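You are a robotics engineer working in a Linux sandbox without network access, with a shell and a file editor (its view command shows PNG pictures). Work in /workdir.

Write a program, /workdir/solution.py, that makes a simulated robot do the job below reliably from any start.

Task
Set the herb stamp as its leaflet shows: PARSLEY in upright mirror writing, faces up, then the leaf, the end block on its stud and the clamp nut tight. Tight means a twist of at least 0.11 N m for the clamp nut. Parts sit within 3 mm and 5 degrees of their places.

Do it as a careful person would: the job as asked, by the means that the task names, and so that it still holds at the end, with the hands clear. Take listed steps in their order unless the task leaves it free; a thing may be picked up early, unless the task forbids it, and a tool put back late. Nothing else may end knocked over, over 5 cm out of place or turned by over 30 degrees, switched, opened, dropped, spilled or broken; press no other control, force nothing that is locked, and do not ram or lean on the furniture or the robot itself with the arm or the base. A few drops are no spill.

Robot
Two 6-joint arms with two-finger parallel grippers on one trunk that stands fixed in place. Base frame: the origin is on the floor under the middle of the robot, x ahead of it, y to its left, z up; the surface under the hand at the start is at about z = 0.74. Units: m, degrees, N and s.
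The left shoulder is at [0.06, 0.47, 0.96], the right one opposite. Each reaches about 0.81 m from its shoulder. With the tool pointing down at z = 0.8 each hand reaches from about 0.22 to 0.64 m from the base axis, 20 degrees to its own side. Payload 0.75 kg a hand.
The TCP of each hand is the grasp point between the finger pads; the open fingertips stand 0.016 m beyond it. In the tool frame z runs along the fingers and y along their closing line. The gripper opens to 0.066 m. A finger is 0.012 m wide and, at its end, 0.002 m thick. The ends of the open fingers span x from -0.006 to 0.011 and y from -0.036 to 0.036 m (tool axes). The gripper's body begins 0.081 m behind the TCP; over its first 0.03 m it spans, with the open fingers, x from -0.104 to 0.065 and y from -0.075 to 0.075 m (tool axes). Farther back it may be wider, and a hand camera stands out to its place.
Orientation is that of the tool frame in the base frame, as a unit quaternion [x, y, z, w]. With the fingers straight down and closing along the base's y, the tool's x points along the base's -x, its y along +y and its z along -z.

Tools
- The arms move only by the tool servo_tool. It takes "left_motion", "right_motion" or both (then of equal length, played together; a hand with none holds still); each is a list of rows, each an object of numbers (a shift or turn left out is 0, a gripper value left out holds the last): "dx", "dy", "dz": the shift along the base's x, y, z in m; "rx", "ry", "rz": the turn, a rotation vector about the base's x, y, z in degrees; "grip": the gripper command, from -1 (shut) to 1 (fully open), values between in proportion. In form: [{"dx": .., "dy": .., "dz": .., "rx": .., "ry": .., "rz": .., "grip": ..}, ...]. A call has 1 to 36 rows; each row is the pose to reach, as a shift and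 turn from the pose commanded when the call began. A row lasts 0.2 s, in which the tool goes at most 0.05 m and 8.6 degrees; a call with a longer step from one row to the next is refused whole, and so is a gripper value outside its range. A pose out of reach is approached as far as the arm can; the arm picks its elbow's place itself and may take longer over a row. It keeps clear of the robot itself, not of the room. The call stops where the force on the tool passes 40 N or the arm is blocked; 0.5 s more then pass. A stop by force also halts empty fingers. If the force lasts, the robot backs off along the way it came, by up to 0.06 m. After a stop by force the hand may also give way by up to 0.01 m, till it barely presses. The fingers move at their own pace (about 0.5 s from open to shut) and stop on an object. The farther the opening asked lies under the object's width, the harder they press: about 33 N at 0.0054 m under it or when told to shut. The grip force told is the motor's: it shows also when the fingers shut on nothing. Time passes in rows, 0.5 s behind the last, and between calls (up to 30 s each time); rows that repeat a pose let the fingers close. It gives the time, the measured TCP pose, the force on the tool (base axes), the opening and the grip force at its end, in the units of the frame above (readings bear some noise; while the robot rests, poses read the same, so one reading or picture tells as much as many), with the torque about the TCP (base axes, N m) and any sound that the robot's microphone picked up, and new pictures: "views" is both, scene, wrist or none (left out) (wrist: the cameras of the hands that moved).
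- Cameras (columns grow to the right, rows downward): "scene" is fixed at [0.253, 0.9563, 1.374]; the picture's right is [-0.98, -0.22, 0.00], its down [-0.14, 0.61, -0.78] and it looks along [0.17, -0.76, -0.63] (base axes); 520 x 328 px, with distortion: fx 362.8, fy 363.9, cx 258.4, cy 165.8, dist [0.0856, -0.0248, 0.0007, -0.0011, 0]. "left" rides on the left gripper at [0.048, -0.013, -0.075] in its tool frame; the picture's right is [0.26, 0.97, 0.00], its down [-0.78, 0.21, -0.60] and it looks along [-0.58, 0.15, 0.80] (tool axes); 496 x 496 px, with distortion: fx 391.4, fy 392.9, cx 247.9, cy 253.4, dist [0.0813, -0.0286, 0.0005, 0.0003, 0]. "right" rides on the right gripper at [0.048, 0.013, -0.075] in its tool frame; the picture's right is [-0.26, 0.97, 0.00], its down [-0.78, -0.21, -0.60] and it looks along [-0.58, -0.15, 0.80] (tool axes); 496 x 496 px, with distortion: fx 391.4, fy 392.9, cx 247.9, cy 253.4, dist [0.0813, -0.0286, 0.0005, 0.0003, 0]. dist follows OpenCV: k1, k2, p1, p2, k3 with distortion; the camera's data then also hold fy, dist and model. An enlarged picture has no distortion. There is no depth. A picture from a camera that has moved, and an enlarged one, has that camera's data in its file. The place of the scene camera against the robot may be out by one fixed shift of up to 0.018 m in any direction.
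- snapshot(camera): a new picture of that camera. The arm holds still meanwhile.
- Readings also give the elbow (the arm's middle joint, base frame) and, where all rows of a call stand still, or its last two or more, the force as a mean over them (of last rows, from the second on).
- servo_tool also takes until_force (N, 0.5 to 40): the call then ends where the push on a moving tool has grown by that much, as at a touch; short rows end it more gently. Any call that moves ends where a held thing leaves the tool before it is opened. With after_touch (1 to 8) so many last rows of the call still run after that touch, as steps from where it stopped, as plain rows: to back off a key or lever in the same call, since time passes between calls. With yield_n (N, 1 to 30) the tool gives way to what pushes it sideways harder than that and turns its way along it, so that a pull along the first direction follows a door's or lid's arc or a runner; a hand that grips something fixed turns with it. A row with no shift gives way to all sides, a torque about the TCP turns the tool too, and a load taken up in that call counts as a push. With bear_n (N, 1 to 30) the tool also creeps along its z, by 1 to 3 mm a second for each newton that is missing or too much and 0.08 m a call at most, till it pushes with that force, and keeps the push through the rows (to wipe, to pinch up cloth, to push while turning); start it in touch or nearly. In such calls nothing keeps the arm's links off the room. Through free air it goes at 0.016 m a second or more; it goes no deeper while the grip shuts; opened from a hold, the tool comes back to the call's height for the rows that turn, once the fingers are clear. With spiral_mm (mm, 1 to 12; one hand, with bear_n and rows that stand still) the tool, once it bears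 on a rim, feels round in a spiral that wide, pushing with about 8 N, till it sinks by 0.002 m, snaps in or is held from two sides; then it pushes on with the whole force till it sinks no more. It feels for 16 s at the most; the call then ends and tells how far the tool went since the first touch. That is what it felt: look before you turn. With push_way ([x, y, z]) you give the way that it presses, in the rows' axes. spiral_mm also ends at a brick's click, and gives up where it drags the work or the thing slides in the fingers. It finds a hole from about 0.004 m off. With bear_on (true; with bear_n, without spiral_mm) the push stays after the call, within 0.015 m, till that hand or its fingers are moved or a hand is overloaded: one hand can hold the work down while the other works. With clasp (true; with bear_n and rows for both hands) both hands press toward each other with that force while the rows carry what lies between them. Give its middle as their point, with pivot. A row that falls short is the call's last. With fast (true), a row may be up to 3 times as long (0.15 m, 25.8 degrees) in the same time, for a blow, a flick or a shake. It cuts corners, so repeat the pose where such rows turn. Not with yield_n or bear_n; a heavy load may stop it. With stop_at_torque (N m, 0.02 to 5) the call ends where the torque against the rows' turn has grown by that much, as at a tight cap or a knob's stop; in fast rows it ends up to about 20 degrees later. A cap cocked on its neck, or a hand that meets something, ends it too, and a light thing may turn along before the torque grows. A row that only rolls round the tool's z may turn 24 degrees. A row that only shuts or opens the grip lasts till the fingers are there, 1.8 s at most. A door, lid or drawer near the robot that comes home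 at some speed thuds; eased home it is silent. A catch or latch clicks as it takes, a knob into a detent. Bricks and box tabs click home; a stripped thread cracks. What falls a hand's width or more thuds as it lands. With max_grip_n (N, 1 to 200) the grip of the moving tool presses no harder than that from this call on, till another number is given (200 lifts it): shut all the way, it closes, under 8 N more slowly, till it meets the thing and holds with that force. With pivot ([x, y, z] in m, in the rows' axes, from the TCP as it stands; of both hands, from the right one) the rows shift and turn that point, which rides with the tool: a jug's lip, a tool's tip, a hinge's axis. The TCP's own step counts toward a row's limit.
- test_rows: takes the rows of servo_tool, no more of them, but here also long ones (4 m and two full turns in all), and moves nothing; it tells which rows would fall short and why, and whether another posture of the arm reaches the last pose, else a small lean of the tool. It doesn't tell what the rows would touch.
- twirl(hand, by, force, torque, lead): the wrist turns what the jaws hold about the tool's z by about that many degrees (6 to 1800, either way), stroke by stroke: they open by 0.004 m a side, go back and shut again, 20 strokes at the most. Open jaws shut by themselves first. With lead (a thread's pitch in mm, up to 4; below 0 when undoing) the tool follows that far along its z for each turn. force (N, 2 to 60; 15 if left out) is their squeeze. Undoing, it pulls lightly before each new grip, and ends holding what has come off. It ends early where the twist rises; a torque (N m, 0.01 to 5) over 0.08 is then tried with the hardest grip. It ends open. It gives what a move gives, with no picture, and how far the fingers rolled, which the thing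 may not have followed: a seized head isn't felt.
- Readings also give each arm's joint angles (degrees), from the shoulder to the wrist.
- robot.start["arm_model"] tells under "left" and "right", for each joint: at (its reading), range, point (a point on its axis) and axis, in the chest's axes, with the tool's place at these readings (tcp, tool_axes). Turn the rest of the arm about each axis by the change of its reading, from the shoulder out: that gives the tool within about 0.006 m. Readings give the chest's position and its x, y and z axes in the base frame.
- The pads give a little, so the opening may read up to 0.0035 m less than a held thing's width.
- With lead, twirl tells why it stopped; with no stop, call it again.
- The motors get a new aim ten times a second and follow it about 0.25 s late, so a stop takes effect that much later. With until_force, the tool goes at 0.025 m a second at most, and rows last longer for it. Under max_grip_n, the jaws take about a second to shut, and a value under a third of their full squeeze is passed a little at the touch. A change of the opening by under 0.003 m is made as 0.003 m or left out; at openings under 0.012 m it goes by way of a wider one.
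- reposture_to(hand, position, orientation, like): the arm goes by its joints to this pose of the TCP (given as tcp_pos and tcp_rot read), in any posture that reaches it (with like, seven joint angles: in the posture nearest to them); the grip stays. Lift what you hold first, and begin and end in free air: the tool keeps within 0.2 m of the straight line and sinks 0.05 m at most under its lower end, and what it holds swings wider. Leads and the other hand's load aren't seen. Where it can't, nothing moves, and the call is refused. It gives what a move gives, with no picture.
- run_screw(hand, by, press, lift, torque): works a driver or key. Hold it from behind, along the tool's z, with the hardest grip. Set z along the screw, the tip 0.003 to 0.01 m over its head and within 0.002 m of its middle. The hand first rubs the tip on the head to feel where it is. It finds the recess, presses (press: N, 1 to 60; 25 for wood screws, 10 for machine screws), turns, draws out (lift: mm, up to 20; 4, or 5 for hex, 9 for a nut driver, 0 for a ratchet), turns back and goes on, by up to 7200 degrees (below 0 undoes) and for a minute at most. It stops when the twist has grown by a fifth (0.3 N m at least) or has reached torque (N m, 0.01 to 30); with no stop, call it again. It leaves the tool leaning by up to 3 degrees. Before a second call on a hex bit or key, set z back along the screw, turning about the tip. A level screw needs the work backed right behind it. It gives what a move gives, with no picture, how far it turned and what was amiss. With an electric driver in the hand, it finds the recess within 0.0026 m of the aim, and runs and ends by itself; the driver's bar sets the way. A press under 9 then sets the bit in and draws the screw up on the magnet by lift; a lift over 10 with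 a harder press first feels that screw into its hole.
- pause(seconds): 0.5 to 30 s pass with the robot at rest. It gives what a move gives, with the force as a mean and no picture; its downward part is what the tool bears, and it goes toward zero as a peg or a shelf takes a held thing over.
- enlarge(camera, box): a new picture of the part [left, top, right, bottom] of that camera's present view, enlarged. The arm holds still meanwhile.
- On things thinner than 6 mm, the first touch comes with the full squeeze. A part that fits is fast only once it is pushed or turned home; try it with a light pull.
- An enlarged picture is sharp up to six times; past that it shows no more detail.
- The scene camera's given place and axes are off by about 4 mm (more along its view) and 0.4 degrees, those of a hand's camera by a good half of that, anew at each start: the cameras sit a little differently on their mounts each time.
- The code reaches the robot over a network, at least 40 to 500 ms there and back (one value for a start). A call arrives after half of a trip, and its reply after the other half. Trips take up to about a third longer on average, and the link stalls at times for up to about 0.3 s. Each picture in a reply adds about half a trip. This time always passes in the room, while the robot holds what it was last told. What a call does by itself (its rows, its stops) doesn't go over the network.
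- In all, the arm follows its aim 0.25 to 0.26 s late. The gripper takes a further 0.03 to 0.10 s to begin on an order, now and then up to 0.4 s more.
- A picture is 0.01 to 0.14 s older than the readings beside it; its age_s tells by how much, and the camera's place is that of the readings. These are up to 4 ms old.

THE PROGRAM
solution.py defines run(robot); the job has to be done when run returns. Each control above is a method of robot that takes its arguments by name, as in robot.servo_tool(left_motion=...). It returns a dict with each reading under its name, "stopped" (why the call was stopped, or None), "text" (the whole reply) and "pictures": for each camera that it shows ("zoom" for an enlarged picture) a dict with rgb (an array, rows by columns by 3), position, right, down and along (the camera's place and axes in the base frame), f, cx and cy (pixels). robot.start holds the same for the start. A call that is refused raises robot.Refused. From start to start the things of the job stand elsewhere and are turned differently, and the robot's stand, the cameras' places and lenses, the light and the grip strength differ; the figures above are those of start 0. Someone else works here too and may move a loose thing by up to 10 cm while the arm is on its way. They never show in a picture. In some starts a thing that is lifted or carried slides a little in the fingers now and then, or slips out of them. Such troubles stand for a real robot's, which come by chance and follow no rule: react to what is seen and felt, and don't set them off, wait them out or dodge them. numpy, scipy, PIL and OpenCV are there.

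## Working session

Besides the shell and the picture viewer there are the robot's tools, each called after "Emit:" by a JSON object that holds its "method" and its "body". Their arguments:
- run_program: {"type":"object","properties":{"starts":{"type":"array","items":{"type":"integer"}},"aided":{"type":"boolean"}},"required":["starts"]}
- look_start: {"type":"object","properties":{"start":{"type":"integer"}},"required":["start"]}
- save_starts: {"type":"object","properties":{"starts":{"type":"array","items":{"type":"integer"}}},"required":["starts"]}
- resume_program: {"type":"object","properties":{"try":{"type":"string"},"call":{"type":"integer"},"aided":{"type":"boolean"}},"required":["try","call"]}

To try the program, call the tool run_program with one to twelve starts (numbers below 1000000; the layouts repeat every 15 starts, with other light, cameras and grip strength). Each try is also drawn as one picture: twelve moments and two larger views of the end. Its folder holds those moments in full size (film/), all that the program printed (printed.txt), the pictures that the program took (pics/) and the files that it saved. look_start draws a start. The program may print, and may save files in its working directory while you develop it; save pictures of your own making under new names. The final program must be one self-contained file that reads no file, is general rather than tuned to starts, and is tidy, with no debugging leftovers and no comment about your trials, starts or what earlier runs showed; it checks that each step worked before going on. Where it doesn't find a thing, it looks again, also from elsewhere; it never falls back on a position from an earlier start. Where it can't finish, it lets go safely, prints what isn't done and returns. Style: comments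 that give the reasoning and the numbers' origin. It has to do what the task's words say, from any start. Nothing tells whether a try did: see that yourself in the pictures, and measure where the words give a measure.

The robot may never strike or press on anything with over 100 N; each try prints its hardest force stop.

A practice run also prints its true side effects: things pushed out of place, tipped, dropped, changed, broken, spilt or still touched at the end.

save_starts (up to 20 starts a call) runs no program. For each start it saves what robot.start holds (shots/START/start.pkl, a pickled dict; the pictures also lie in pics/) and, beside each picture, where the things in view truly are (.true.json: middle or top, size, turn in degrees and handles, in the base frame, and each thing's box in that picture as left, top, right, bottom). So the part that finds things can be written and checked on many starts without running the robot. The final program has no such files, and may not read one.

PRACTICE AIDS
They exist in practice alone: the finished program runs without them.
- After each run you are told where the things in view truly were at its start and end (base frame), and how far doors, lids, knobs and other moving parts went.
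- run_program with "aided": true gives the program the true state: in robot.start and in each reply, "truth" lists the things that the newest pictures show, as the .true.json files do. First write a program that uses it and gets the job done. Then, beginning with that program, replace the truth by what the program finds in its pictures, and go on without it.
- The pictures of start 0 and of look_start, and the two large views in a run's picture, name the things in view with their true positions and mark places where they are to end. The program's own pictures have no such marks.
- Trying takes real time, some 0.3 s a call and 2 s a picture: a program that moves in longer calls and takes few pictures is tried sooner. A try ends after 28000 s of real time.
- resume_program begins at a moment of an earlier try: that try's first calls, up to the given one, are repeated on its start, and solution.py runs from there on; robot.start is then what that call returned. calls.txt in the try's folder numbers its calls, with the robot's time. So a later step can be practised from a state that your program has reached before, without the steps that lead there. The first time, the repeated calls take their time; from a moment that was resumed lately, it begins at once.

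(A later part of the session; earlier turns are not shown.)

```bash
cd /workdir; cat src/80_plan*
```

```text
# ---------------------------------------------------------------------------------------------
# Planning: how to take a thing, and where to bring it. Costs are rough, in millimetres of way.
# ---------------------------------------------------------------------------------------------

# With the fingers straight down, an arm works well between these distances from its shoulder.
NEAR, FAR = 280.0, 560.0
# Nearer than this, the gripper's body would come close to the robot's stand.
FRONT = 265.0
# The middle of the table in front of the robot, and a radius that takes in all that it can reach.
MIDDLE, WHOLE = np.array([520.0, 100.0, TABLE]), 650.0
# The point between the pads that goes over a thing's middle. It lies toward the pads' far edge,
# so that they don't stand out beyond a block, on the side where its neighbour will be.
PAD = np.array([0.5, 0.0, 10.0])
# The gripper's underside, from the task and the scene camera: rail, camera and motor housing.
BODY = np.array([*itertools.product((-30, 30), (-75, -40, 0, 40, 75), (-81,)),
                 *itertools.product((45, 65), (-25, 0, 25), (-76,)),
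                 *itertools.product((-60, -86, -112), (-25, 0, 25), (-88,))], float)
FINGER = np.array([tip + length * back for length in (0, 8, 16, 28, 45, 70)
                   for tip, back in ((TIP_FAR, BACK_FAR * (1, 4, 1)), (TIP_OUTER, BACK_NEAR))])


def leaning(position, yaw, lean):
    """The tool leant about its closing line; above 0 the fingers point where the camera looks."""
    return tool(position, yaw, turn(EZ * yaw) @ (0, -lean, 0))


def beyond_reach(hand, xy, margin=0.0):
    """How far the points lie outside the ring in which the hand works well."""
    out = np.linalg.norm(xy - hand.shoulder[:2], axis=-1)
    return (np.maximum(out - FAR + margin, 0) + np.maximum(NEAR + margin - out, 0)
            + np.maximum(FRONT + margin - xy[..., 0], 0))


def awkwardness(hand, xy, yaw, margin=0.0):
    """How far a holder that lies so is from where the hand can fill it."""
    along = np.stack([np.cos(np.radians(yaw)), np.sin(np.radians(yaw))], -1)
    total = 0
    for x in (HOLDER.stud_x, 0, HOLDER.channel_x1):
        out = xy + x * along - hand.shoulder[:2]
        roll = np.abs(wrap(yaw - np.degrees(np.arctan2(out[..., 1], out[..., 0]))))
        total = np.maximum(total, beyond_reach(hand, xy + x * along, margin)
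                           + 3 * np.maximum(roll - JOINT_HIGH[5] + 12 + margin / 2, 0))
    return total


class Grasp:
    """A way to take a thing. The closing line is level, and skew to the faces by some degrees,
    by which the thing turns as the fingers shut. It may be shifted along the thing, or fall
    short of its middle."""

    def __init__(self, hand, thing, face, skew, lean, along, short):
        yaw, self.width = face
        self.hand, self.skew, self.lean, self.along = hand, skew, lean, along
        self.opening = min(self.width + 18 + 0.3 * abs(skew), FULL_OPENING)
        heights = thing.box()[:, 2]
        # A tall thing is taken by its upper 18 mm, a low one as deep as the table allows.
        depth = heights.min() + max(np.ptp(heights) - 18, 5.0 if thing.shape is END_BLOCK else 2.5)
        poses = []
        for T in (leaning((0, 0, 0), yaw + skew, lean), leaning((0, 0, 0), yaw, lean)):
            T[:2, 3] = (thing.middle + along * thing.pose[:3, 0] - apply(T, PAD + short * EZ))[:2]
            T[2, 3] = depth - apply(T, [TIP_FAR, TIP_NEAR])[:, 2].min()
            poses.append(T)
        self.approach, self.hold = inverse(thing.pose) @ poses[0], inverse(poses[1]) @ thing.pose
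        self.cost = 1.5 * abs(lean) + 3.0 * abs(skew) + 15 * short

    def pose(self, thing):
        return thing.pose @ self.approach


class Planner:
    def __init__(self, bench, hands):
        self.bench, self.hands = bench, hands
        # Spots that seemed free and were not.
        self.taken = []

    @staticmethod
    def lookouts(near, radius, height, hands):
        """A few hands and poses at that height, whose views cover the table round a point."""
        cells = Grid((260, -480), (800, 660), 0.05).points(TABLE + 15).reshape(-1, 3)
        cells = cells[np.linalg.norm((cells - near)[:, :2], axis=1) < radius]
        cells = cells[np.min([np.linalg.norm((cells - hand.shoulder)[:, :2], axis=1) for hand in hands], 0) < 745]
        choices, covers = [], []
        for hand in hands:
            clear = cv2.erode(hand.clear_of_fingers(FULL_OPENING), disc(25), borderValue=0)
            for bearing, out, roll, lean in itertools.product(range(-90, 91, 10), range(240, 600, 50),
                                                              range(-50, 51, 25), (-20, -5, 10)):
                T = leaning(hand.shoulder * (1, 1, 0) + turn(EZ * bearing) @ (out, 0, height), bearing + roll, lean)
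                if 240 < T[0, 3] < 600 and flat_distance(T[:3, 3], near) < radius + 250 and hand.spare(T) > 3:
                    view = View(None, hand.f, hand.centre, T @ hand.mount, clear)
                    far = np.linalg.norm(cells - view.eye, axis=1)
                    choices.append((hand, T))
                    covers.append(view.shows(cells) & (far < 430) & (view.eye[2] - cells[:, 2] > 0.7 * far))
        covers, chosen = np.array(covers), []
        while choices and covers.sum(1).max() >= 8:
            best = covers.sum(1).argmax()
            chosen.append(choices[best])
            covers = covers & ~covers[best]
        # The right hand goes first, and each works from the middle toward its own side.
        return sorted(chosen, key=lambda pair: (pair[0].shoulder[1], pair[1][1, 3] * pair[0].shoulder[1]))

    def obstacles(self, *but):
        return cv2.dilate(self.bench.floor.heights(self.bench.known(*but)), disc(1))

    def strain(self, hand, poses, opening, heights):
        """The cost of tight joints and of a gripper close to things; infinite if impossible."""
        spare = hand.spare(poses[0])
        if spare < 1.5 or (spare := min(hand.spare(T) for T in poses)) < 1.5:
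            return np.inf
        outline = np.vstack([BODY, *on_both_fingers(FINGER, opening)])
        points = np.vstack([apply(T, outline) for T in poses])
        if min(apply(T, BODY)[:, 2].min() for T in poses) < TABLE + 8:
            return np.inf
        built = sample(heights, Floor.grid.cells(points))
        overlap = (built > 0) * np.maximum(built + 3 + TABLE - points[:, 2], 0)
        return 8 * max(12 - spare, 0) + 15 * overlap.max() + 0.3 * overlap.sum()

    def grasps(self, thing, hands, faces, skews=(0,), leans=(0,), alongs=(0,), shorts=(0,)):
        """The possible grasps, cheapest first. faces are pairs of the camera's yaw and the width."""
        heights, found = self.obstacles(thing), []
        hands = [hand for hand in hands if flat_distance(hand.shoulder, thing.middle) < 770 + max(alongs)]
        for hand, *choices in itertools.product(hands, faces, skews, leans, alongs, shorts):
            grasp = Grasp(hand, thing, *choices)
            T = grasp.pose(thing)
            grasp.cost += self.strain(hand, [T, backed(T, 20), backed(T, 50), shift(z=52) @ T],
                                      grasp.opening, heights)
            found.append(grasp)
        return sorted((grasp for grasp in found if grasp.cost < np.inf), key=lambda grasp: grasp.cost)

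    @staticmethod
    def faces(thing, axes):
        """The yaws at which the fingers close along one of these axes of the thing."""
        if thing.shape is NUT:
            return [(yaw, 2 * NUT.radius) for yaw in range(0, 360, 15)]
        size = thing.shape.high - thing.shape.low
        return [(heading(thing.pose[:3, k]) + side, size[k]) for k in axes for side in (-90, 90)
                if abs(thing.pose[2, k]) < 0.5]

    def setting_grasp(self, thing, hand):
        """The grasp in which a part can be set: straight down, the camera toward the P's end."""
        if not thing.upright:
            return None
        faces = self.faces(thing, [1])[:None if thing.shape is NUT else 1]
        return next(iter(self.grasps(thing, [hand], faces)), None)

    def spots(self, thing, setter, keep_off):
        """Places on the table where the thing may be put down for the setter, and their costs."""
        cells = Floor.grid.xy[::8, ::8].reshape(-1, 2)
        room = self.bench.floor.room(self.bench.known(thing))[::8, ::8].ravel()
        for point in (*keep_off, *self.taken):
            room = np.minimum(room, np.linalg.norm(cells - point, axis=1) - HOLDER.half_width)
        room = room - np.linalg.norm((thing.shape.high - thing.shape.low)[:2]) / 2
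        # The table is known to be there only between the things that lie on it.
        span = [other.middle[1] for other in self.bench.known()]
        good = (room > 10) & (cells[:, 0] > FRONT) & (cells[:, 1] > min(span) - 60) & (cells[:, 1] < max(span) - 20)
        cost = (6 * beyond_reach(setter, cells, 15) + 4 * np.maximum(35 - room, 0)
                + 0.3 * np.linalg.norm(cells - thing.middle[:2], axis=1))
        return cells[good], cost[good]

    @staticmethod
    def rightings(thing, grasp):
        """Turns about the closing line that stand the thing up, and their costs. The last few
        degrees can be left out: a block tips over only from 31 degrees on."""
        if thing.upright:
            return [(0, 0)]
        up = grasp.hold[:3, 2]
        level = turn(EY * -grasp.lean) @ up
        if abs(level[2]) > 0.7:
            needed = (-90, 90)
        else:
            needed = (heading((-level[2], -level[0])),)
        return [(angle - np.sign(angle) * short, 4 * short) for angle in needed for short in (0, 6, 12)]

    def ferrying(self, thing, setter, keep_off=(), held=None):
        """The grasp and the tool's last pose that best bring a thing upright to the setter, or
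        else lay it so that it can be stood up next. held is a grasp that it is in already."""
        faces, leans = self.faces(thing, (0, 1)), range(-45, 56, 5)
        skews = (0,) if thing.shape is NUT else (0, -9, 9, -18, 18)
        grasps = [held] if held else (
            self.grasps(thing, self.hands, faces, skews, leans)
            or self.grasps(thing, self.hands, faces, range(-30, 31, 5), (45, 48, 51, 54, 57), shorts=(0, 3, 6)))
        spots = self.spots(thing, setter, keep_off)
        for turns in (self.rightings, lambda *_: [(0, 0)]):
            ways = [(grasp.cost + extra + 30 * (grasp.hand is not setter), grasp, grasp.lean + angle)
                    for grasp in grasps for angle, extra in turns(thing, grasp) if -46 < grasp.lean + angle < 58]
            best = (np.inf, None, None)
            for way in sorted(ways, key=lambda way: way[0])[:24]:
                best = self.placing(thing, setter, *way, *spots, best)
            if best[1]:
                break
        return best[1:]

    def placing(self, thing, setter, base, grasp, lean, cells, costs, best):
        """Improves on the best (cost, grasp, last pose) by putting the thing down at that lean."""
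        hand, heights = grasp.hand, self.obstacles(thing)
        start = shift(z=52) @ grasp.pose(thing)
        within = np.linalg.norm(cells - hand.shoulder[:2], axis=1) < 590 + HAND * np.sin(np.radians(abs(lean)))
        # All of the best spots are tried, and ever fewer of the worse ones.
        order = np.flatnonzero(within)[np.argsort(costs[within])]
        ranks = np.unique(np.geomspace(1, len(order) + 1, 90, endpoint=False).astype(int))[:len(order)]
        for k, yaw in itertools.product(order[ranks - 1], range(0, 360, 20)):
            cost = base + costs[k] + 0.1 * abs(wrap(yaw - yaw_of(start)))
            if cost >= best[0]:
                continue
            end = standing_at(thing.shape, leaning((0, 0, 0), yaw, lean) @ grasp.hold, cells[k])
            T, bearing = end @ inverse(grasp.hold), setter.bearing(cells[k])
            if end[2, 2] < 0.7:
                # A lying block is easiest to stand up when its face is toward the shoulder.
                cost += abs(wrap(heading(-end[:3, 2]) - bearing))
            elif thing.shape is not NUT:
                cost += 200 * (abs(wrap(heading(end[:3, 0]) - bearing)) > 140)
            cost += self.strain(hand, [T, backed(T, HOVER), shift(z=52) @ T], grasp.opening, heights)
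            if cost < best[0] and hand.passable(start, shift(z=52) @ T):
                best = (cost, grasp, T)
        return best

    def dragging(self, setter):
        """The best grasp and path to bring the holder toward where the setter can fill it, and
        the parts that lie in the way."""
        holder = self.bench.holder
        xy, yaw = holder.pose[:2, 3], heading(holder.pose[:3, 0])
        steps = np.arange(-320, 321, 16.0)
        moves = np.array(list(itertools.product(steps, steps, range(-60, 61, 12))))
        cost = (np.linalg.norm(moves * (1, 1, 1.5), axis=1)
                + 10 * awkwardness(setter, xy + moves[:, :2], yaw + moves[:, 2], 15))
        moves, cost = moves[np.argsort(cost)[:4000]], np.sort(cost)[:4000]
        # Points along the holder's middle line, for each move and each stage of it.
        stages = np.r_[xy, yaw] + moves[:, None] * np.linspace(0, 1, 13)[:, None]
        along = np.stack([np.cos(np.radians(stages[..., 2])), np.sin(np.radians(stages[..., 2]))], -1)
        swept = stages[:, :, None, :2] + np.linspace(-90, 90, 10)[:, None] * along[:, :, None]
        loose = [part for part in self.bench.parts if part.pose is not None and not part.in_place]
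        room = self.bench.floor.room(self.bench.known(holder, *self.bench.parts))
        lack = np.maximum(HOLDER.half_width + 8 - sample(room, Floor.grid.cells(swept)), 0)
        cost = cost + 60 * (lack.max((1, 2)) - lack[0, 0].max()) + 10 * lack[:, -1].max(1)
        blocking = []
        for part in loose:
            gaps = np.linalg.norm(swept[..., None, :] - np.vstack([part.box()[::2, :2], part.middle[:2]]), axis=-1).min((2, 3))
            blocking.append(gaps.min(1) < np.minimum(HOLDER.half_width + 10, gaps[:, 0] - 1))
            cost = cost + 160 * blocking[-1]
        grasps = self.grasps(holder, self.hands, self.faces(holder, [1]), (0,), range(-20, 51, 10),
                             (-55, -25, 0, 30, 60, 88))
        heights, best = self.obstacles(holder, *self.bench.parts), (np.inf, None, None, None)
        for k in np.argsort(cost)[:1500]:
            path = [frame(turn(EZ * stage[2]), (*stage[:2], holder.pose[2, 3])) for stage in stages[k]]
            sideways = abs(unit(moves[k, :2]) @ holder.pose[:2, 1]) + abs(moves[k, 2]) / 60
            for grasp in grasps[:40]:
                # Taken far from its middle and pulled sideways, the holder prises the fingers open.
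                total = cost[k] + grasp.cost + (0.2 + 1.5 * sideways) * abs(grasp.along)
                if total < best[0] and grasp.hand.spare(path[-1] @ inverse(grasp.hold)) > 1.5:
                    tools = [pose @ inverse(grasp.hold) for pose in path[::3]]
                    total += self.strain(grasp.hand, tools + [backed(tools[-1], 55)], grasp.width, heights)
                    if total < best[0] and grasp.hand.passable(*tools):
                        best = (total, grasp, path, [part for part, blocks in zip(loose, blocking) if blocks[k]])
        return best


def standing_at(shape, pose, xy, level=TABLE):
    """The pose, shifted so that the shape's middle is over xy and its lowest corner at that level."""
    low = apply(pose, corners(shape.low, shape.high))[:, 2].min()
    return shift(*(xy - middle_of(shape, pose)[:2]), level - low) @ pose
```

```bash
cd /workdir; cat src/90_job*
```

```text
# ---------------------------------------------------------------------------------------------
# Looking about, and handling things
# ---------------------------------------------------------------------------------------------

class Worker:
    def __init__(self, robot):
        self.hands = [Hand(robot, side) for side in ("left", "right")]
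        self.bench, self.calibration = Bench(), Calibration(self.hands)
        self.planner = Planner(self.bench, self.hands)

    def park(self, hand):
        """Takes the hand out of the other's way and out of its sight."""
        place = tool((260, np.sign(hand.shoulder[1]) * 600, HIGH), 0)
        if np.linalg.norm(hand.pose[:3, 3] - place[:3, 3]) > 40:
            hand.travel(place)

    def travel(self, hand, target, opening=None):
        for other in self.hands:
            if other is not hand:
                self.park(other)
        hand.travel(target, opening)

    def look_over(self, near, radius, height, hands=None):
        """Pictures that together show the table within radius of that point."""
        shots = []
        for hand, pose in self.planner.lookouts(near, radius, height, hands or self.hands):
            self.travel(hand, pose, FULL_OPENING)
            shots.append((hand, hand.shoot()))
        return shots

    def calibrate(self, shots):
        for hand, shot in shots:
            view = hand.develop(shot)
            for fit in self.bench.standing(view):
                self.calibration.add(view, fit, self.bench.blocks[fit.shape.name])
        if self.calibration.sightings:
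            self.calibration.solve()

    def survey(self, height):
        """Finds everything on the table. The first time, it also calibrates cameras and arms."""
        bench, shots = self.bench, self.look_over(MIDDLE, WHOLE, height)
        if bench.floor is None:
            for hand in self.hands:
                hand.calibrate_camera([shot for taker, shot in shots if taker is hand])
            self.calibrate(shots)
        views = [hand.develop(shot) for hand, shot in shots]
        for name in bench.in_pockets:
            bench.find(bench.blocks[name], views, MIDDLE, WHOLE, (False,))
        loose = [thing for thing in (bench.holder, *bench.parts) if not thing.in_place]
        # All that stands is found first, so that none of it is taken for something fallen.
        for fallen in (False, True):
            loose = [thing for thing in loose if not bench.find(thing, views, MIDDLE, WHOLE, (fallen,))]
            for thing in loose:
                thing.lost = True
        bench.floor = Floor(views, bench.known())

    def seek(self, thing):
        """Looks for a thing round where it was, and then all over the table."""
        print("Looking for the", thing.name)
        if thing.pose is not None:
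            for radius, height in ((130, HIGH - 25), (200, HIGH)):
                views = [hand.develop(shot) for hand, shot in self.look_over(thing.middle, radius, height)]
                if self.bench.find(thing, views, thing.middle, radius):
                    return
        for height in (HIGH - 25, HIGH + 15):
            self.survey(height)
            if not thing.lost:
                return
        raise Defeat(f"the {thing.name} is nowhere to be seen")

    def watch(self, hand, thing, radius, view=None):
        """Looks at the thing from where the hand is."""
        screens = [(hand.held.shape, hand.pose @ hand.hold)] if hand.held else []
        if not self.bench.follow(view or hand.look(), thing, radius, screens):
            thing.lost = True
            raise Trouble(f"the {thing.name} is not where it was")

    def watch_again(self, hand, thing, radius, view=None):
        """The same, for a move that was planned on the thing's being within radius of its place."""
        before = thing.pose
        self.watch(hand, thing, radius, view)
        if np.linalg.norm(apply(before, thing.corners) - thing.box(), axis=1).max() > 2 * radius:
            raise Trouble(f"the {thing.name} lies otherwise than it seemed to")

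    def take(self, thing, grasp):
        hand = grasp.hand
        self.travel(hand, backed(grasp.pose(thing), HOVER), grasp.opening)
        self.watch_again(hand, thing, 12)
        hand.go(backed(grasp.pose(thing), 30), grasp.pose(thing), pace=12)
        self.watch_again(hand, thing, 5)
        hand.close_in(grasp.pose(thing), (6 if thing.shape is HOLDER else 1.6, 2.5, 2.0))
        hand.shut()
        give = grasp.width - hand.opening
        if not -3.0 < give < 3.8:
            raise Trouble(f"the fingers missed the {thing.name}")
        if isinstance(thing.shape, Block):
            hand.give = give
        # Across its flutes, the clamp nut is up to 0.9 mm narrower; a thumb nut is 2 mm wider than it.
        if thing.shape is NUT and give < hand.give - 0.7:
            self.bench.note_thumb_nut(thing.pose)
            thing.lost = True
            raise Trouble("that was a thumb nut")
        # The fingers have turned the thing square and pushed it into the middle.
        place = apply(inverse(hand.pose), thing.pose[:3, 3]) * (1, 0, 1) + grasp.hold[:3, 3] * EY
        hand.held, hand.hold, hand.grasp = thing, frame(grasp.hold[:3, :3], place), grasp

    def look_at_held(self, hand):
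        """Measures how the thing sits in the fingers, where it may have slid or turned."""
        thing, view = hand.held, hand.look()
        if hand.empty:
            raise Trouble(f"the {thing.name} has slipped out")
        axes = np.kron(np.eye(2), hand.pose[:3, :3])
        slack = axes @ np.diag(np.square([4, 0.7, 4, 0.7, 8, 0.7])) @ axes.T
        fit = track(view, thing.model, hand.pose @ hand.hold, slack, 6)
        if fit.support > 0.6:
            hand.hold = inverse(hand.pose) @ fit.pose
        return view

    def let_go(self, hand):
        thing, hand.held = hand.held, None
        thing.pose = settled(thing.shape, hand.pose @ hand.hold)
        hand.back_off(hand.grasp.opening)

    def put_down(self, hand, place):
        thing, planned = hand.held, place @ inverse(hand.hold)
        self.travel(hand, hand.raised(planned))
        self.look_at_held(hand)
        if hand.spare(place @ inverse(hand.hold)) < 1.5:
            place = standing_at(thing.shape, planned @ hand.hold, middle_of(thing.shape, place)[:2])
        for _ in range(2):
            hand.go(shift(z=-0.5) @ place @ inverse(hand.hold), pace=10)
            above = (hand.pose @ hand.hold)[2, 3] - place[2, 3]
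            if above < 3:
                break
        if above > 6:
            self.planner.taken.append(place[:2, 3])
            raise Trouble(f"something lies where the {thing.name} was to go")
        self.let_go(hand)
        if thing.model is BARE_BLOCK:
            # Only now can its glyph be read, and that from above.
            thing.lost = True
        else:
            self.watch(hand, thing, 8)


# ---------------------------------------------------------------------------------------------
# The job
# ---------------------------------------------------------------------------------------------

class Job(Worker):
    # The nut's strokes use the last joint's range, but for 10 degrees at each end.
    stroke_end = JOINT_HIGH[5] - 10
    # The twist aimed at, about half of what makes the fingers slip, and the least that will do:
    # the task's 0.11 N m and the reading's noise.
    full_twist, least_twist = 0.22, 0.15

    def __init__(self, robot):
        super().__init__(robot)
        self.setter, self.checked = None, False

    def awkward(self, hand):
        return awkwardness(hand, self.bench.holder.pose[:2, 3], heading(self.bench.holder.pose[:3, 0]))

    def choose_setter(self):
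        """The hand that does the setting is the one for which the least has to be moved."""
        def toil(hand):
            drag = self.planner.dragging(hand)[0] if self.awkward(hand) > 0 else 0
            return 0.4 * drag + 100 * sum(beyond_reach(hand, part.middle[:2]) > 25 for part in self.bench.parts)
        self.setter = min(self.hands, key=toil)

    def ferry(self, thing, keep_off=()):
        """Brings a part to a free spot, upright and turned so that the setter can take it."""
        grasp, end = self.planner.ferrying(thing, self.setter, keep_off)
        if grasp is None:
            raise Defeat(f"the {thing.name} is out of reach")
        self.take(thing, grasp)
        self.put_down(grasp.hand, end @ grasp.hold)

    def bring_holder(self):
        """The holder is too heavy to lift at arm's length, so it is drawn over the table."""
        holder, (_, grasp, path, in_the_way) = self.bench.holder, self.planner.dragging(self.setter)
        if grasp is None:
            raise Defeat("the holder is out of reach")
        for part in in_the_way:
            self.ferry(part, [apply(pose, (x, 0, 0))[:2] for pose in path for x in range(-100, 101, 20)])
        self.take(holder, grasp)
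        hand, rise = grasp.hand, shift(z=holder.pose[2, 3] - path[0][2, 3] + 0.5)
        self.checked = False
        hand.go(*[rise @ pose @ inverse(hand.hold) for pose in path[2::2]], pace=10)
        self.let_go(hand)
        self.watch(hand, holder, 12)

    def inspect(self):
        """Looks over the stamp. A part that isn't seen in its place is looked at from elsewhere."""
        hand, bench = self.setter, self.bench
        doubtful = [part for part in bench.parts if part.in_place]
        for x, radius in ((-55, 12), (-100, 5), (20, 5)):
            lookout = bench.holder.pose @ tool((x, 0, 105), 0)
            if hand.spare(lookout) > 1.5:
                self.travel(hand, lookout, FULL_OPENING)
                view = hand.look()
                self.watch(hand, bench.holder, radius, view)
                doubtful = [part for part in doubtful if not bench.sits(view, part)]
                if not doubtful:
                    break
        self.checked = True
        if doubtful:
            # Whatever was set after it has to come out again.
            for part in bench.parts[bench.parts.index(doubtful[0]):]:
                part.lost, part.in_place = part in doubtful, False
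            raise Trouble(f"the {doubtful[0].name} is not in its place")

    # --- Putting parts in. Poses are the held part's, in the holder's axes. ---

    def hold_at(self, *places, **options):
        hand = self.setter
        hand.go(*[self.bench.holder.pose @ place @ inverse(hand.hold) for place in places], **options)
        return self.held_at()

    def held_at(self):
        return (inverse(self.bench.holder.pose) @ self.setter.pose @ self.setter.hold)[:3, 3]

    def line_up(self, place, tolerance):
        """Carries the held part over the holder and lowers it to that pose. Part and holder are
        measured in the same picture, so the arm's errors drop out."""
        hand, holder = self.setter, self.bench.holder
        self.travel(hand, hand.raised(holder.pose @ place @ inverse(hand.hold)))
        self.watch_again(hand, holder, 8, self.look_at_held(hand))
        if angle_between(hand.hold[:3, 2], -EZ) > 14:
            raise Trouble(f"the {hand.held.name} has turned in the fingers")
        self.hold_at(place, pace=12)
        self.watch_again(hand, holder, 3, self.look_at_held(hand))
        hand.close_in(holder.pose @ place @ inverse(hand.hold), tolerance)

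    def set_block(self, block):
        """The channel leaves 0.4 mm a side, less than the arm is sure of. So the block goes in
        aslant: its low edge first, then sideways against the wall, then upright. That is done
        7 mm short of its place; it is then slid up against the row."""
        def place(x, y, z, roll=0):
            return block.seat @ frame(turn(EX * roll), (x, y, z))

        depth = HOLDER.rim - HOLDER.floor
        self.line_up(place(-7, 1.8, depth + 4, 6), (2.5, 1.2, 2.0))
        self.hold_at(place(-7, 1.8, depth - 1.5, 6), pace=3, touching=True)
        for sweep in (2.0, 4.0):
            self.hold_at(place(-7, -sweep, depth - 2.5, 6), place(-7, -sweep, 3, 3), place(-7, 0, 0.5),
                         pace=2, touching=True)
            self.look_at_held(self.setter)
            if self.held_at()[2] < HOLDER.floor + depth / 2:
                self.hold_at(place(3.5, 0, 0.5), pace=3, touching=True)
                return
        raise Trouble(f"the {block.name} stays on the rim")

    def set_on_stud(self, part):
        """The hole leaves under a millimetre. If the part lands on the stud's top, it is rubbed
        round on it in growing circles, pressed by the arm's springiness, till it sinks."""
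        entry = shift(*part.seat[:2, 3], HOLDER.stud_top)
        self.line_up(shift(z=3) @ entry, (0.8, 0.8, 2.0))
        pressed = shift(z=-4.5) @ entry
        for radius in (0, 1.0, 1.6, 2.4, 3.2):
            circle = [shift(*turn(EZ * angle) @ (radius, 0, 0)) @ pressed for angle in range(0, 361, 45) if radius]
            miss = self.hold_at(*circle, pressed, pace=0.9 if radius else 2, touching=True) - entry[:3, 3]
            # The nut sinks 3 mm before its thread begins.
            if miss[2] < -1.8:
                return
            pressed = shift(*np.clip(-miss[:2], -2.5, 2.5)) @ pressed
        raise Trouble(f"the {part.name} doesn't go on the stud")

    def set_end_block(self, part):
        """It is let down till the fingertips meet the rim; the stud guides it the rest of the way."""
        self.set_on_stud(part)
        for twists in ((0,), (2, -2, 0), (4, -4, 0)):
            places = [shift(z=2.5) @ part.seat @ frame(turn(EZ * twist)) for twist in twists]
            if self.hold_at(*places, pace=3, touching=True)[2] < HOLDER.rim - 1:
                return
        raise Trouble("the end block stays on the rim")

    def set_part(self, part, grasp):
        hand = self.setter
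        self.take(part, grasp)
        self.checked = False
        if part.shape is NUT:
            # It is round, so it can go on with the camera looking along the holder.
            hand.hold[:3, :3] = DOWN
            self.set_on_stud(part)
            part.pose, hand.held = shift(*apply(hand.pose, hand.hold[:3, 3])), None
            self.tighten()
            return
        (self.set_end_block if part.shape is END_BLOCK else self.set_block)(part)
        self.let_go(hand)
        part.in_place = True

    # --- The nut ---

    def grip_nut(self):
        """Takes the nut on its stud in line with the last joint, the fingertips 5 mm over the end block."""
        hand, nut = self.setter, self.bench.nut
        self.watch(hand, nut, 5)
        if not self.bench.on_stud(nut):
            raise Trouble("the clamp nut is off its stud")
        height = (self.bench.holder.pose @ nut.seat)[2, 3] + 5 + TIP_NEAR[2]
        target = tool((*nut.pose[:2, 3], height), yaw_of(hand.pose)) @ shift(x=-1)
        hand.close_in(target, (1.3, 2.0, 1.8))
        hand.shut()
        if hand.opening < 2 * NUT.radius - 5:
            raise Trouble("the fingers missed the clamp nut")

    def tighten(self):
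        """Runs the nut down, which takes 6.4 turns. The fingers open only a little between the
        strokes, so that they pass the leaf."""
        hand, nut, opening, idle = self.setter, self.bench.nut, 2 * NUT.radius + 12, []
        for _ in range(16):
            if not hand.roll(self.stroke_end, sink=2.0, stop_at_torque=0.15):
                idle.append(hand.twist)
            elif self.nut_gap() > 2.5:
                # It binds before it is down, so it is undone by that stroke.
                hand.roll(-self.stroke_end, sink=-2.0)
            elif self.twist_home(np.median(idle or [0.06])):
                hand.back_off(opening)
                nut.in_place = True
                return
            hand.grip(opening)
            hand.roll(-self.stroke_end, sink=-2.0)
            self.grip_nut()
        raise Trouble("the clamp nut doesn't come tight")

    def nut_gap(self):
        """How far the nut is above the end block."""
        self.watch(self.setter, self.bench.nut, 3)
        return self.bench.nut.pose[2, 3] - (self.bench.holder.pose @ self.bench.nut.seat)[2, 3]

    def twist_home(self, idle):
        """After a stop the wrist turns back a little, so the last twist is made in small steps and
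        measured. idle is the reading that the joint's own friction gives."""
        hand, most = self.setter, 0.0
        for _ in range(14):
            roll = hand.backward(hand.command)[5] + 1.5
            if roll > JOINT_HIGH[5] or hand.roll(roll) or hand.empty:
                return False
            most = max(most, hand.twist - idle)
            if most > self.full_twist:
                break
        print(f"The clamp nut took a twist of {most:.2f} N m")
        return most > self.least_twist

    def tighten_again(self):
        hand = self.setter
        self.travel(hand, backed(tool(self.bench.nut.middle, heading(self.bench.holder.pose[:3, 0])), HOVER),
                    2 * NUT.radius + 12)
        self.watch(hand, self.bench.nut, 8)
        hand.go(tool(self.bench.nut.middle + 14 * EZ, yaw_of(hand.pose)), pace=12)
        self.checked = False
        self.grip_nut()
        self.tighten()

    # --- The whole ---

    def step(self):
        """Does the next thing that is to be done, and tells whether there was any."""
        bench = self.bench
        lost = next((thing for thing in (bench.holder, *bench.parts) if thing.lost), None)
        part = next((part for part in bench.parts if not part.in_place), None)
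        if lost:
            self.seek(lost)
        elif self.setter is None:
            self.choose_setter()
        elif self.awkward(self.setter) > (10 if part is bench.parts[0] else 30):
            self.bring_holder()
        elif not self.checked:
            self.inspect()
        elif part is None:
            return False
        elif bench.on_stud(bench.nut):
            if part is not bench.nut:
                raise Defeat(f"the nut is on, but the {part.name} is not in its place")
            self.tighten_again()
        elif stray := bench.stray(part):
            self.ferry(stray)
        elif (grasp := self.planner.setting_grasp(part, self.setter)) and grasp.cost < 150:
            self.set_part(part, grasp)
        else:
            self.ferry(part)
        return True

    def recover(self):
        """Empties the hands and takes them up from the table."""
        for hand in self.hands:
            thing = hand.held
            if thing and hand.empty:
                thing.pose, thing.lost, hand.held = hand.pose @ hand.hold, True, None
                self.checked = False
            elif thing is self.bench.holder:
                self.let_go(hand)
                thing.lost = True
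            elif thing:
                end = self.planner.ferrying(thing, self.setter, held=hand.grasp)[1]
                self.put_down(hand, thing.pose if end is None else end @ hand.grasp.hold)
            if hand.pose[2, 3] < CARRY + 10:
                hand.back_off(min(max(hand.opening, 24) + 14, FULL_OPENING))

    def work(self):
        """Without mishaps the job takes about 35 steps."""
        troubled = False
        for _ in range(120):
            try:
                if troubled:
                    self.recover()
                troubled = False
                if self.bench.floor is None:
                    self.survey(HIGH)
                elif not self.step():
                    return
            except Trouble as trouble:
                print("Trouble:", trouble)
                troubled = True
                if sum(hand.bumps for hand in self.hands) > 4:
                    raise Defeat("the hands keep meeting something") from trouble
        raise Defeat("too much went wrong")

    def withdraw(self):
        for _ in range(3):
            try:
                self.recover()
                for hand in self.hands:
                    self.park(hand)
                return
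            except Trouble as trouble:
                print("Trouble:", trouble)


def run(robot):
    job = Job(robot)
    try:
        job.work()
        print("The stamp is set and the clamp nut is tight.")
    except Defeat as defeat:
        print(f"Not done, as {defeat}. Still to be set:",
              ", ".join(part.name for part in job.bench.parts if not part.in_place))
    job.withdraw()
```

```bash
cd /workdir; cat build.py; cat dev/trailer.py; cat dev/ctx.py; cat dev/tr.sh; cat dev/ed.py; cat dev/fits.py; ls dev runs
```

```text
"""python build.py [dev [RUN CALL]] : writes solution.py from src/"""
import glob,sys
s=''.join(open(f).read() for f in sorted(glob.glob('/workdir/src/[0-9]*.py')))
if sys.argv[1:]:
    t=open('/workdir/dev/trailer.py').read()
    if sys.argv[2:]: t=t.replace('RESUME = None','RESUME = (%r, %d)'%(glob.glob('/workdir/runs/%s*'%sys.argv[2])[0],int(sys.argv[3])))
    s+=t
compile(s,'solution.py','exec'); open('/workdir/solution.py','w').write(s); print(s.count('\n'),'lines')


# ===== development harness (not part of the final program) =====
import os, pickle, sys, time, traceback, functools
RESUME = None
class _Rec:
    def __init__(s, robot, replay=()):
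        s.r, s.replay, s.log, s.truth = robot, list(replay), [], {}
        s.Refused = getattr(robot, 'Refused', RuntimeError)
        s.start = s.take('start', {}, s.replay.pop(0)[2] if s.replay else robot.start)
    def take(s, name, kw, r):
        s.log.append((name, kw, r)); s.time = r.get('time_s') or getattr(s, 'time', 0)
        for t in r.get('truth') or []: s.truth[t['name']] = t
        if r.get('stopped'): _say('STOP', r['stopped'][:110])
        return {k: v for k, v in r.items() if k != 'truth'}
    def __getattr__(s, name):
        def f(**kw):
            if s.replay:
                n, k, r = s.replay.pop(0)
                assert n == name, (n, name)
            elif s.r is None: raise SystemExit('end of log')
            else: r = getattr(s.r, name)(**kw)
            return s.take(name, kw, r)
        return f
_D = dict(depth=0, rec=None, out=None, dir='.')
def _fmt(x):
    if isinstance(x, Thing): return x.name
    if isinstance(x, Hand): return x.side
    if isinstance(x, Grasp): return 'grasp(%s w%.0f lean%d skew%d along%d cost%.0f)' % (x.hand.side, x.width, x.lean, x.skew, x.along, x.cost)
    if isinstance(x, np.ndarray) and x.shape == (4, 4):
        if x[2, 2] < -0.3: return '[%.1f %.1f %.1f|y%.1f l%.1f]' % (*x[:3, 3], yaw_of(x), angle_between(x[:3, 2], -EZ))
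        return '[%.1f %.1f %.1f|%.1f %.1f %.1f]' % (*x[:3, 3], *Rotation.from_matrix(x[:3, :3]).as_euler('xyz', degrees=True))
    if isinstance(x, np.ndarray): return np.array2string(x, precision=1, suppress_small=True, threshold=12)
    if isinstance(x, float): return '%.2f' % x
    if isinstance(x, (list, tuple)): return '(' + ' '.join(map(_fmt, x)) + ')' if len(x) < 6 else '(%d)' % len(x)
    return type(x).__name__ if isinstance(x, View) else str(x)
def _say(*a):
    rec = _D['rec']
    _D['out'].write('%4d %s%s\n' % (len(rec.log) - 1 if rec else 0, ' ' * _D['depth'], ' '.join(map(_fmt, a)))); _D['out'].flush()
def _true(thing):
    for n, t in _D['rec'].truth.items():
        if n in (thing.name, 'stamp ' + thing.name, thing.name + ' block', 'letter %s block' % thing.name.lower()):
            return 'true %s y%.0f t%.0f' % (np.round(np.array(t['centre']) * 1000).astype(int), t['yaw'], t['tilt'])
    return ''
def _trace(cls, name, after=None, before=True):
    f = getattr(cls, name)
    @functools.wraps(f)
    def g(self, *a, **k):
        if before: _say(name, *a, *k.values())
        _D['depth'] += 1
        try:
            r = f(self, *a, **k)
            if after: after(self, r, *a, **k)
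            return r
        finally: _D['depth'] -= 1
    setattr(cls, name, g)
def _overlay(view, fit, screens, tag):
    p = close_up(view, fit.shape, fit.pose); z = 2
    im = cv2.resize(np.clip(p.rgb[..., ::-1], 0, 255).astype(np.uint8), None, fx=z, fy=z, interpolation=cv2.INTER_CUBIC)
    e, _ = seen_edges(p, fit.shape, fit.pose, max(fit.shape.step, 3 / p.scale_at(fit.pose[:3, 3])), screens)
    for uv, k in zip(p.project(apply(fit.pose, e[:, :3])), e[:, 9]):
        cv2.circle(im, tuple(np.round(((uv + 0.5) * z - 0.5) * 4).astype(int).tolist()), 4, [(0, 255, 0), (255, 0, 255), (255, 255, 0), (0, 255, 255), (255, 0, 0)][int(k)], -1, cv2.LINE_AA, 2)
    im = im[::-1, ::-1].copy(); cv2.putText(im, '%s %.2f' % (tag, fit.support), (4, 18), 0, 0.6, (0, 255, 0), 2)
    cv2.imwrite('%s/fits/%s.jpg' % (_D['dir'], tag), im)
_track, _run = track, run
def track(view, shape, pose, slack, radius, screens=()):
    fit = _track(view, shape, pose, slack, radius, screens); d = inverse(pose) @ fit.pose
    _say('track', shape.name, 'sup %.2f seen %.2f' % (fit.support, fit.seen), 'd', d, '->', fit.pose)
    _overlay(view, fit, screens, '%04d_%s' % (len(_D['rec'].log) - 1, str(shape.name).replace(' ', '')))
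    return fit
def print(*a, **k):
    _say('PRINT', ' '.join(map(str, a))); __import__('builtins').print(*a, **k)
for _c in (Worker, Job):
    for _n in [n for n, f in vars(_c).items() if callable(f) and n[0] != '_' and n not in ('park', 'travel', 'hold_at', 'step', 'work', 'awkward', 'held_at', 'watch', 'watch_again', 'look_at_held', 'calibrate')]: _trace(_c, _n)
_trace(Worker, 'watch', lambda s, r, hand, thing, *a, **k: _say('seen', thing.name, thing.middle, 'y%.1f' % heading(thing.pose[:3, 0]), _true(thing)), False)
_trace(Worker, 'look_at_held', lambda s, r, hand: _say('hold', inverse(frame(DOWN)) @ hand.hold, 'w%.1f' % hand.opening, 'at', hand.pose @ hand.hold, _true(hand.held)), False)
_trace(Job, 'held_at', lambda s, r: _say('rel', inverse(s.bench.holder.pose) @ s.setter.pose @ s.setter.hold), False)
_trace(Bench, 'sits', lambda s, r, view, part: _say('sits', part.name, bool(r)), False)
_trace(Worker, 'calibrate', lambda s, r, *a: [_say('offsets', h.side, h.offsets, np.sqrt(np.diag(getattr(h, 'offset_doubt', np.eye(6))))) for h in s.hands], False)
_trace(Worker, 'survey', lambda s, r, *a: [_say(t.name, 'None' if t.lost else t.middle, '' if t.lost else 'y%.0f up%.1f' % (heading(t.pose[:3, 0]), t.pose[2, 2]), _true(t)) for t in [s.bench.holder, *s.bench.parts]], False)
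_trace(Worker, 'seek', lambda s, r, t: _say('found', t.name, t.pose, _true(t)), False)
_F = lambda s: np.array(s.reply[s.side + '_wrist_force'])
_trace(Arm, 'move', lambda s, r, *T, **k: _say('move', s.side[0], T[-1], 'off', s.pose[:3, 3] - T[-1][:3, 3], 'F', _F(s), 'w%.1f' % s.opening), False)
_trace(Arm, 'roll', lambda s, r, to, **k: _say('roll', float(to), 'at %.1f' % s.joints[5], 'twist', float(s.twist), 'F', _F(s), 'w%.1f' % s.opening), False)
_trace(Arm, 'renew_command', lambda s, r: _say('renewed', s.side, s.pose, s.reply['time_s']), False)
_trace(Arm, 'grip', lambda s, r, o, **k: _say('grip', o, 'w%.1f f%.0f' % (s.opening, s.reply[s.side + '_grasp_force']), s.pose), False)
def run(robot, replay=(), where='.'):
    os.makedirs(where + '/fits', exist_ok=True); _D.update(out=open(where + '/trace.txt', 'w'), dir=where); t0 = time.time(); c0 = time.process_time()
    if RESUME: replay = pickle.load(open(RESUME[0] + '/log.pkl', 'rb'))[:RESUME[1] + 1]
    rec = _D['rec'] = _Rec(robot, replay)
    try: _run(rec)
    except Exception: print(traceback.format_exc()[-900:])
    finally:
        if robot is not None:
            rec.snapshot(camera='scene'); pickle.dump(rec.log, open('log.pkl', 'wb'))
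        print('calls %d sim %.0f real %.0f cpu %.0f' % (len(rec.log), rec.time, time.time() - t0, time.process_time() - c0))
"""helpers: replay a run up to a call, keeping the job and all views"""
import glob,sys,pickle,os,io,contextlib
sys.path.insert(0,'/workdir/dev')
exec(compile(''.join(open(f).read() for f in sorted(glob.glob('/workdir/src/[0-9]*.py')))+open('/workdir/dev/trailer.py').read(),'/workdir/solution.py','exec'))
from mont import mont
from builtins import print as say
def load(run): return pickle.load(open(glob.glob('/workdir/runs/%s*'%run)[0]+'/log.pkl','rb'))
class Fake:
    Refused=RuntimeError
    def __init__(s,start): s.start=start
def shots_of(L,hands):
    out={}
    for i,(n,k,r) in enumerate(L):
        for h in hands:
            if n=='servo_tool' and h.side in r.get('pictures',{}):
                h.read(r); rgb=r['pictures'][h.side]['rgb'].astype(np.float32)
                out[i]=(h,(np.clip(cv2.remap(rgb,*h.straighten,cv2.INTER_CUBIC),0,255),h.joints,h.opening))
    return out
def prepared(run):
    """job with calibrated hands, and a function for the view of each call"""
    L=load(run); _D.update(out=open(os.devnull,'w'),dir='/workdir/tmp/re'); _D['rec']=type('R',(),dict(log=[0],truth={}))()
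    job=Job(Fake(L[0][2])); S=shots_of(L,job.hands); f='/workdir/tmp/cal_%s.pkl'%run
    first=[i for i in S if S[i][0].forward(S[i][1][1])[2,3]>940]; first=[i for k,i in enumerate(first) if i==sorted(S)[k]]
    if os.path.exists(f):
        for h,v in zip(job.hands,pickle.load(open(f,'rb'))): h.mount,h.gains,h.offsets=v
    else:
        for h in job.hands: h.calibrate_camera([S[i][1] for i in first if S[i][0] is h])
        job.calibrate([S[i] for i in first]); pickle.dump([(h.mount,h.gains,h.offsets) for h in job.hands],open(f,'wb'))
    return job,L,first,lambda i:S[i][0].develop(S[i][1])
def truth_at(L,i):
    T={}
    for n,k,r in L[:i+1]:
        for t in r.get('truth') or []: T[t['name']]=t
    return T
def drawn(view,fit,tag='',screens=()):
    _overlay(view,fit,screens,'x'); im=cv2.imread('/workdir/tmp/re/fits/x.jpg'); cv2.putText(im,tag,(4,50),0,0.9,(0,255,255),2); return im
fmt=_fmt; D=_D
#!/bin/bash
# tr.sh RUN from to
d=$(ls -d /workdir/runs/$1* | head -1); [ $1 = re ] && d=/workdir/tmp/re
awk -v a=$2 -v b=$3 '$1>=a && $1<=b' $d/trace.txt | cut -c1-${4:-170}
import os; os.chdir('/workdir')
import glob
def P(n): return glob.glob('/workdir/src/%s*.py'%n)[0]
def sub(n,a,b,count=1):
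    s=open(P(n)).read(); assert a in s,(n,a); open(P(n),'w').write(s.replace(a,b,count))
def cut(n,a,b,new=''):
    s=open(P(n)).read(); i=s.index(a); j=s.index(b,i+1) if b else len(s); open(P(n),'w').write(s[:i]+new+s[j:])
"""python fits.py RUN cols size n n n : montage of overlays -> tmp/m.png"""
import sys,glob,cv2
from mont import mont
d='/workdir/tmp/re' if sys.argv[1]=='re' else glob.glob('/workdir/runs/%s*'%sys.argv[1])[0]
F=[f for n in sys.argv[4:] for f in sorted(glob.glob(d+'/fits/%04d_%s*'%(int(n.split(':')[0]),(n.split(':')+[''])[1])))]
mont([cv2.imread(f) for f in F],int(sys.argv[2]),'/workdir/tmp/m.png',int(sys.argv[3]))
dev:
__pycache__
cal1.py
cal2.py
cal3.py
cal4.py
cmd1.py
ctx.py
ed.py
err1.py
err2.py
ex.py
ex2.py
fing.py
fits.py
glyph_extract.py
glyph_poly.py
kin.py
lib.py
mont.py
pl1.py
pl2.py
pl3.py
plot.py
pr.py
rec.py
replay.py
survey_solution.py
sv.py
sv10.py
sv11.py
sv12.py
sv13.py
sv14.py
sv2.py
sv3.py
sv4.py
sv5.py
sv6.py
sv7.py
sv8.py
sv9.py
sw1.py
t1.py
t2.py
t3.py
t4.py
t5.py
t6.py
tr.sh
trailer.py

runs:
002_start1
003_start0
004_start0
005_start14
005_start8
006_start14
007_start0
007_start10
007_start13
007_start2
007_start5
007_start7
008_start0
009_start0
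010_start0
011_start0
012_start10
013_start7
014_start105
014_start106
014_start107
014_start108
014_start109
014_start110
014_start111
014_start112
014_start113
014_start114
014_start115
014_start116
015_start7
016_start8
017_start8
018_start8
019_start8
020_start8
021_start8
022_start8
023_start0
023_start7
```

```bash
cd /workdir; cat runs/023_start0/printed.txt | head -50; grep -n -i "trouble" runs/023_start0/trace.txt | head -30; wc runs/023_start0/trace.txt
```

```text
Trouble: the fingers missed the S
Trouble: the fingers missed the S
Trouble: the fingers missed the S
Trouble: the fingers missed the S
Trouble: the fingers missed the S
Trouble: the E is not where it was
Looking for the E
Trouble: the leaf lies otherwise than it seemed to
Trouble: the clamp nut is not where it was
Looking for the clamp nut
Trouble: the clamp nut is not where it was
Looking for the clamp nut
Trouble: the clamp nut is not where it was
Looking for the clamp nut
Trouble: the clamp nut is not where it was
Looking for the clamp nut
The clamp nut took a twist of 0.23 N m
The stamp is set and the clamp nut is tight.
calls 470 sim 1127 real 445 cpu 74
203: 121 PRINT Trouble: the fingers missed the S
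222: 134 PRINT Trouble: the fingers missed the S
241: 147 PRINT Trouble: the fingers missed the S
262: 162 PRINT Trouble: the fingers missed the S
281: 175 PRINT Trouble: the fingers missed the S
409: 232 PRINT Trouble: the E is not where it was
531: 283 PRINT Trouble: the leaf lies otherwise than it seemed to
646: 326 PRINT Trouble: the clamp nut is not where it was
679: 350 PRINT Trouble: the clamp nut is not where it was
691: 358 PRINT Trouble: the clamp nut is not where it was
703: 366 PRINT Trouble: the clamp nut is not where it was
  839 10947 61494 runs/023_start0/trace.txt
```

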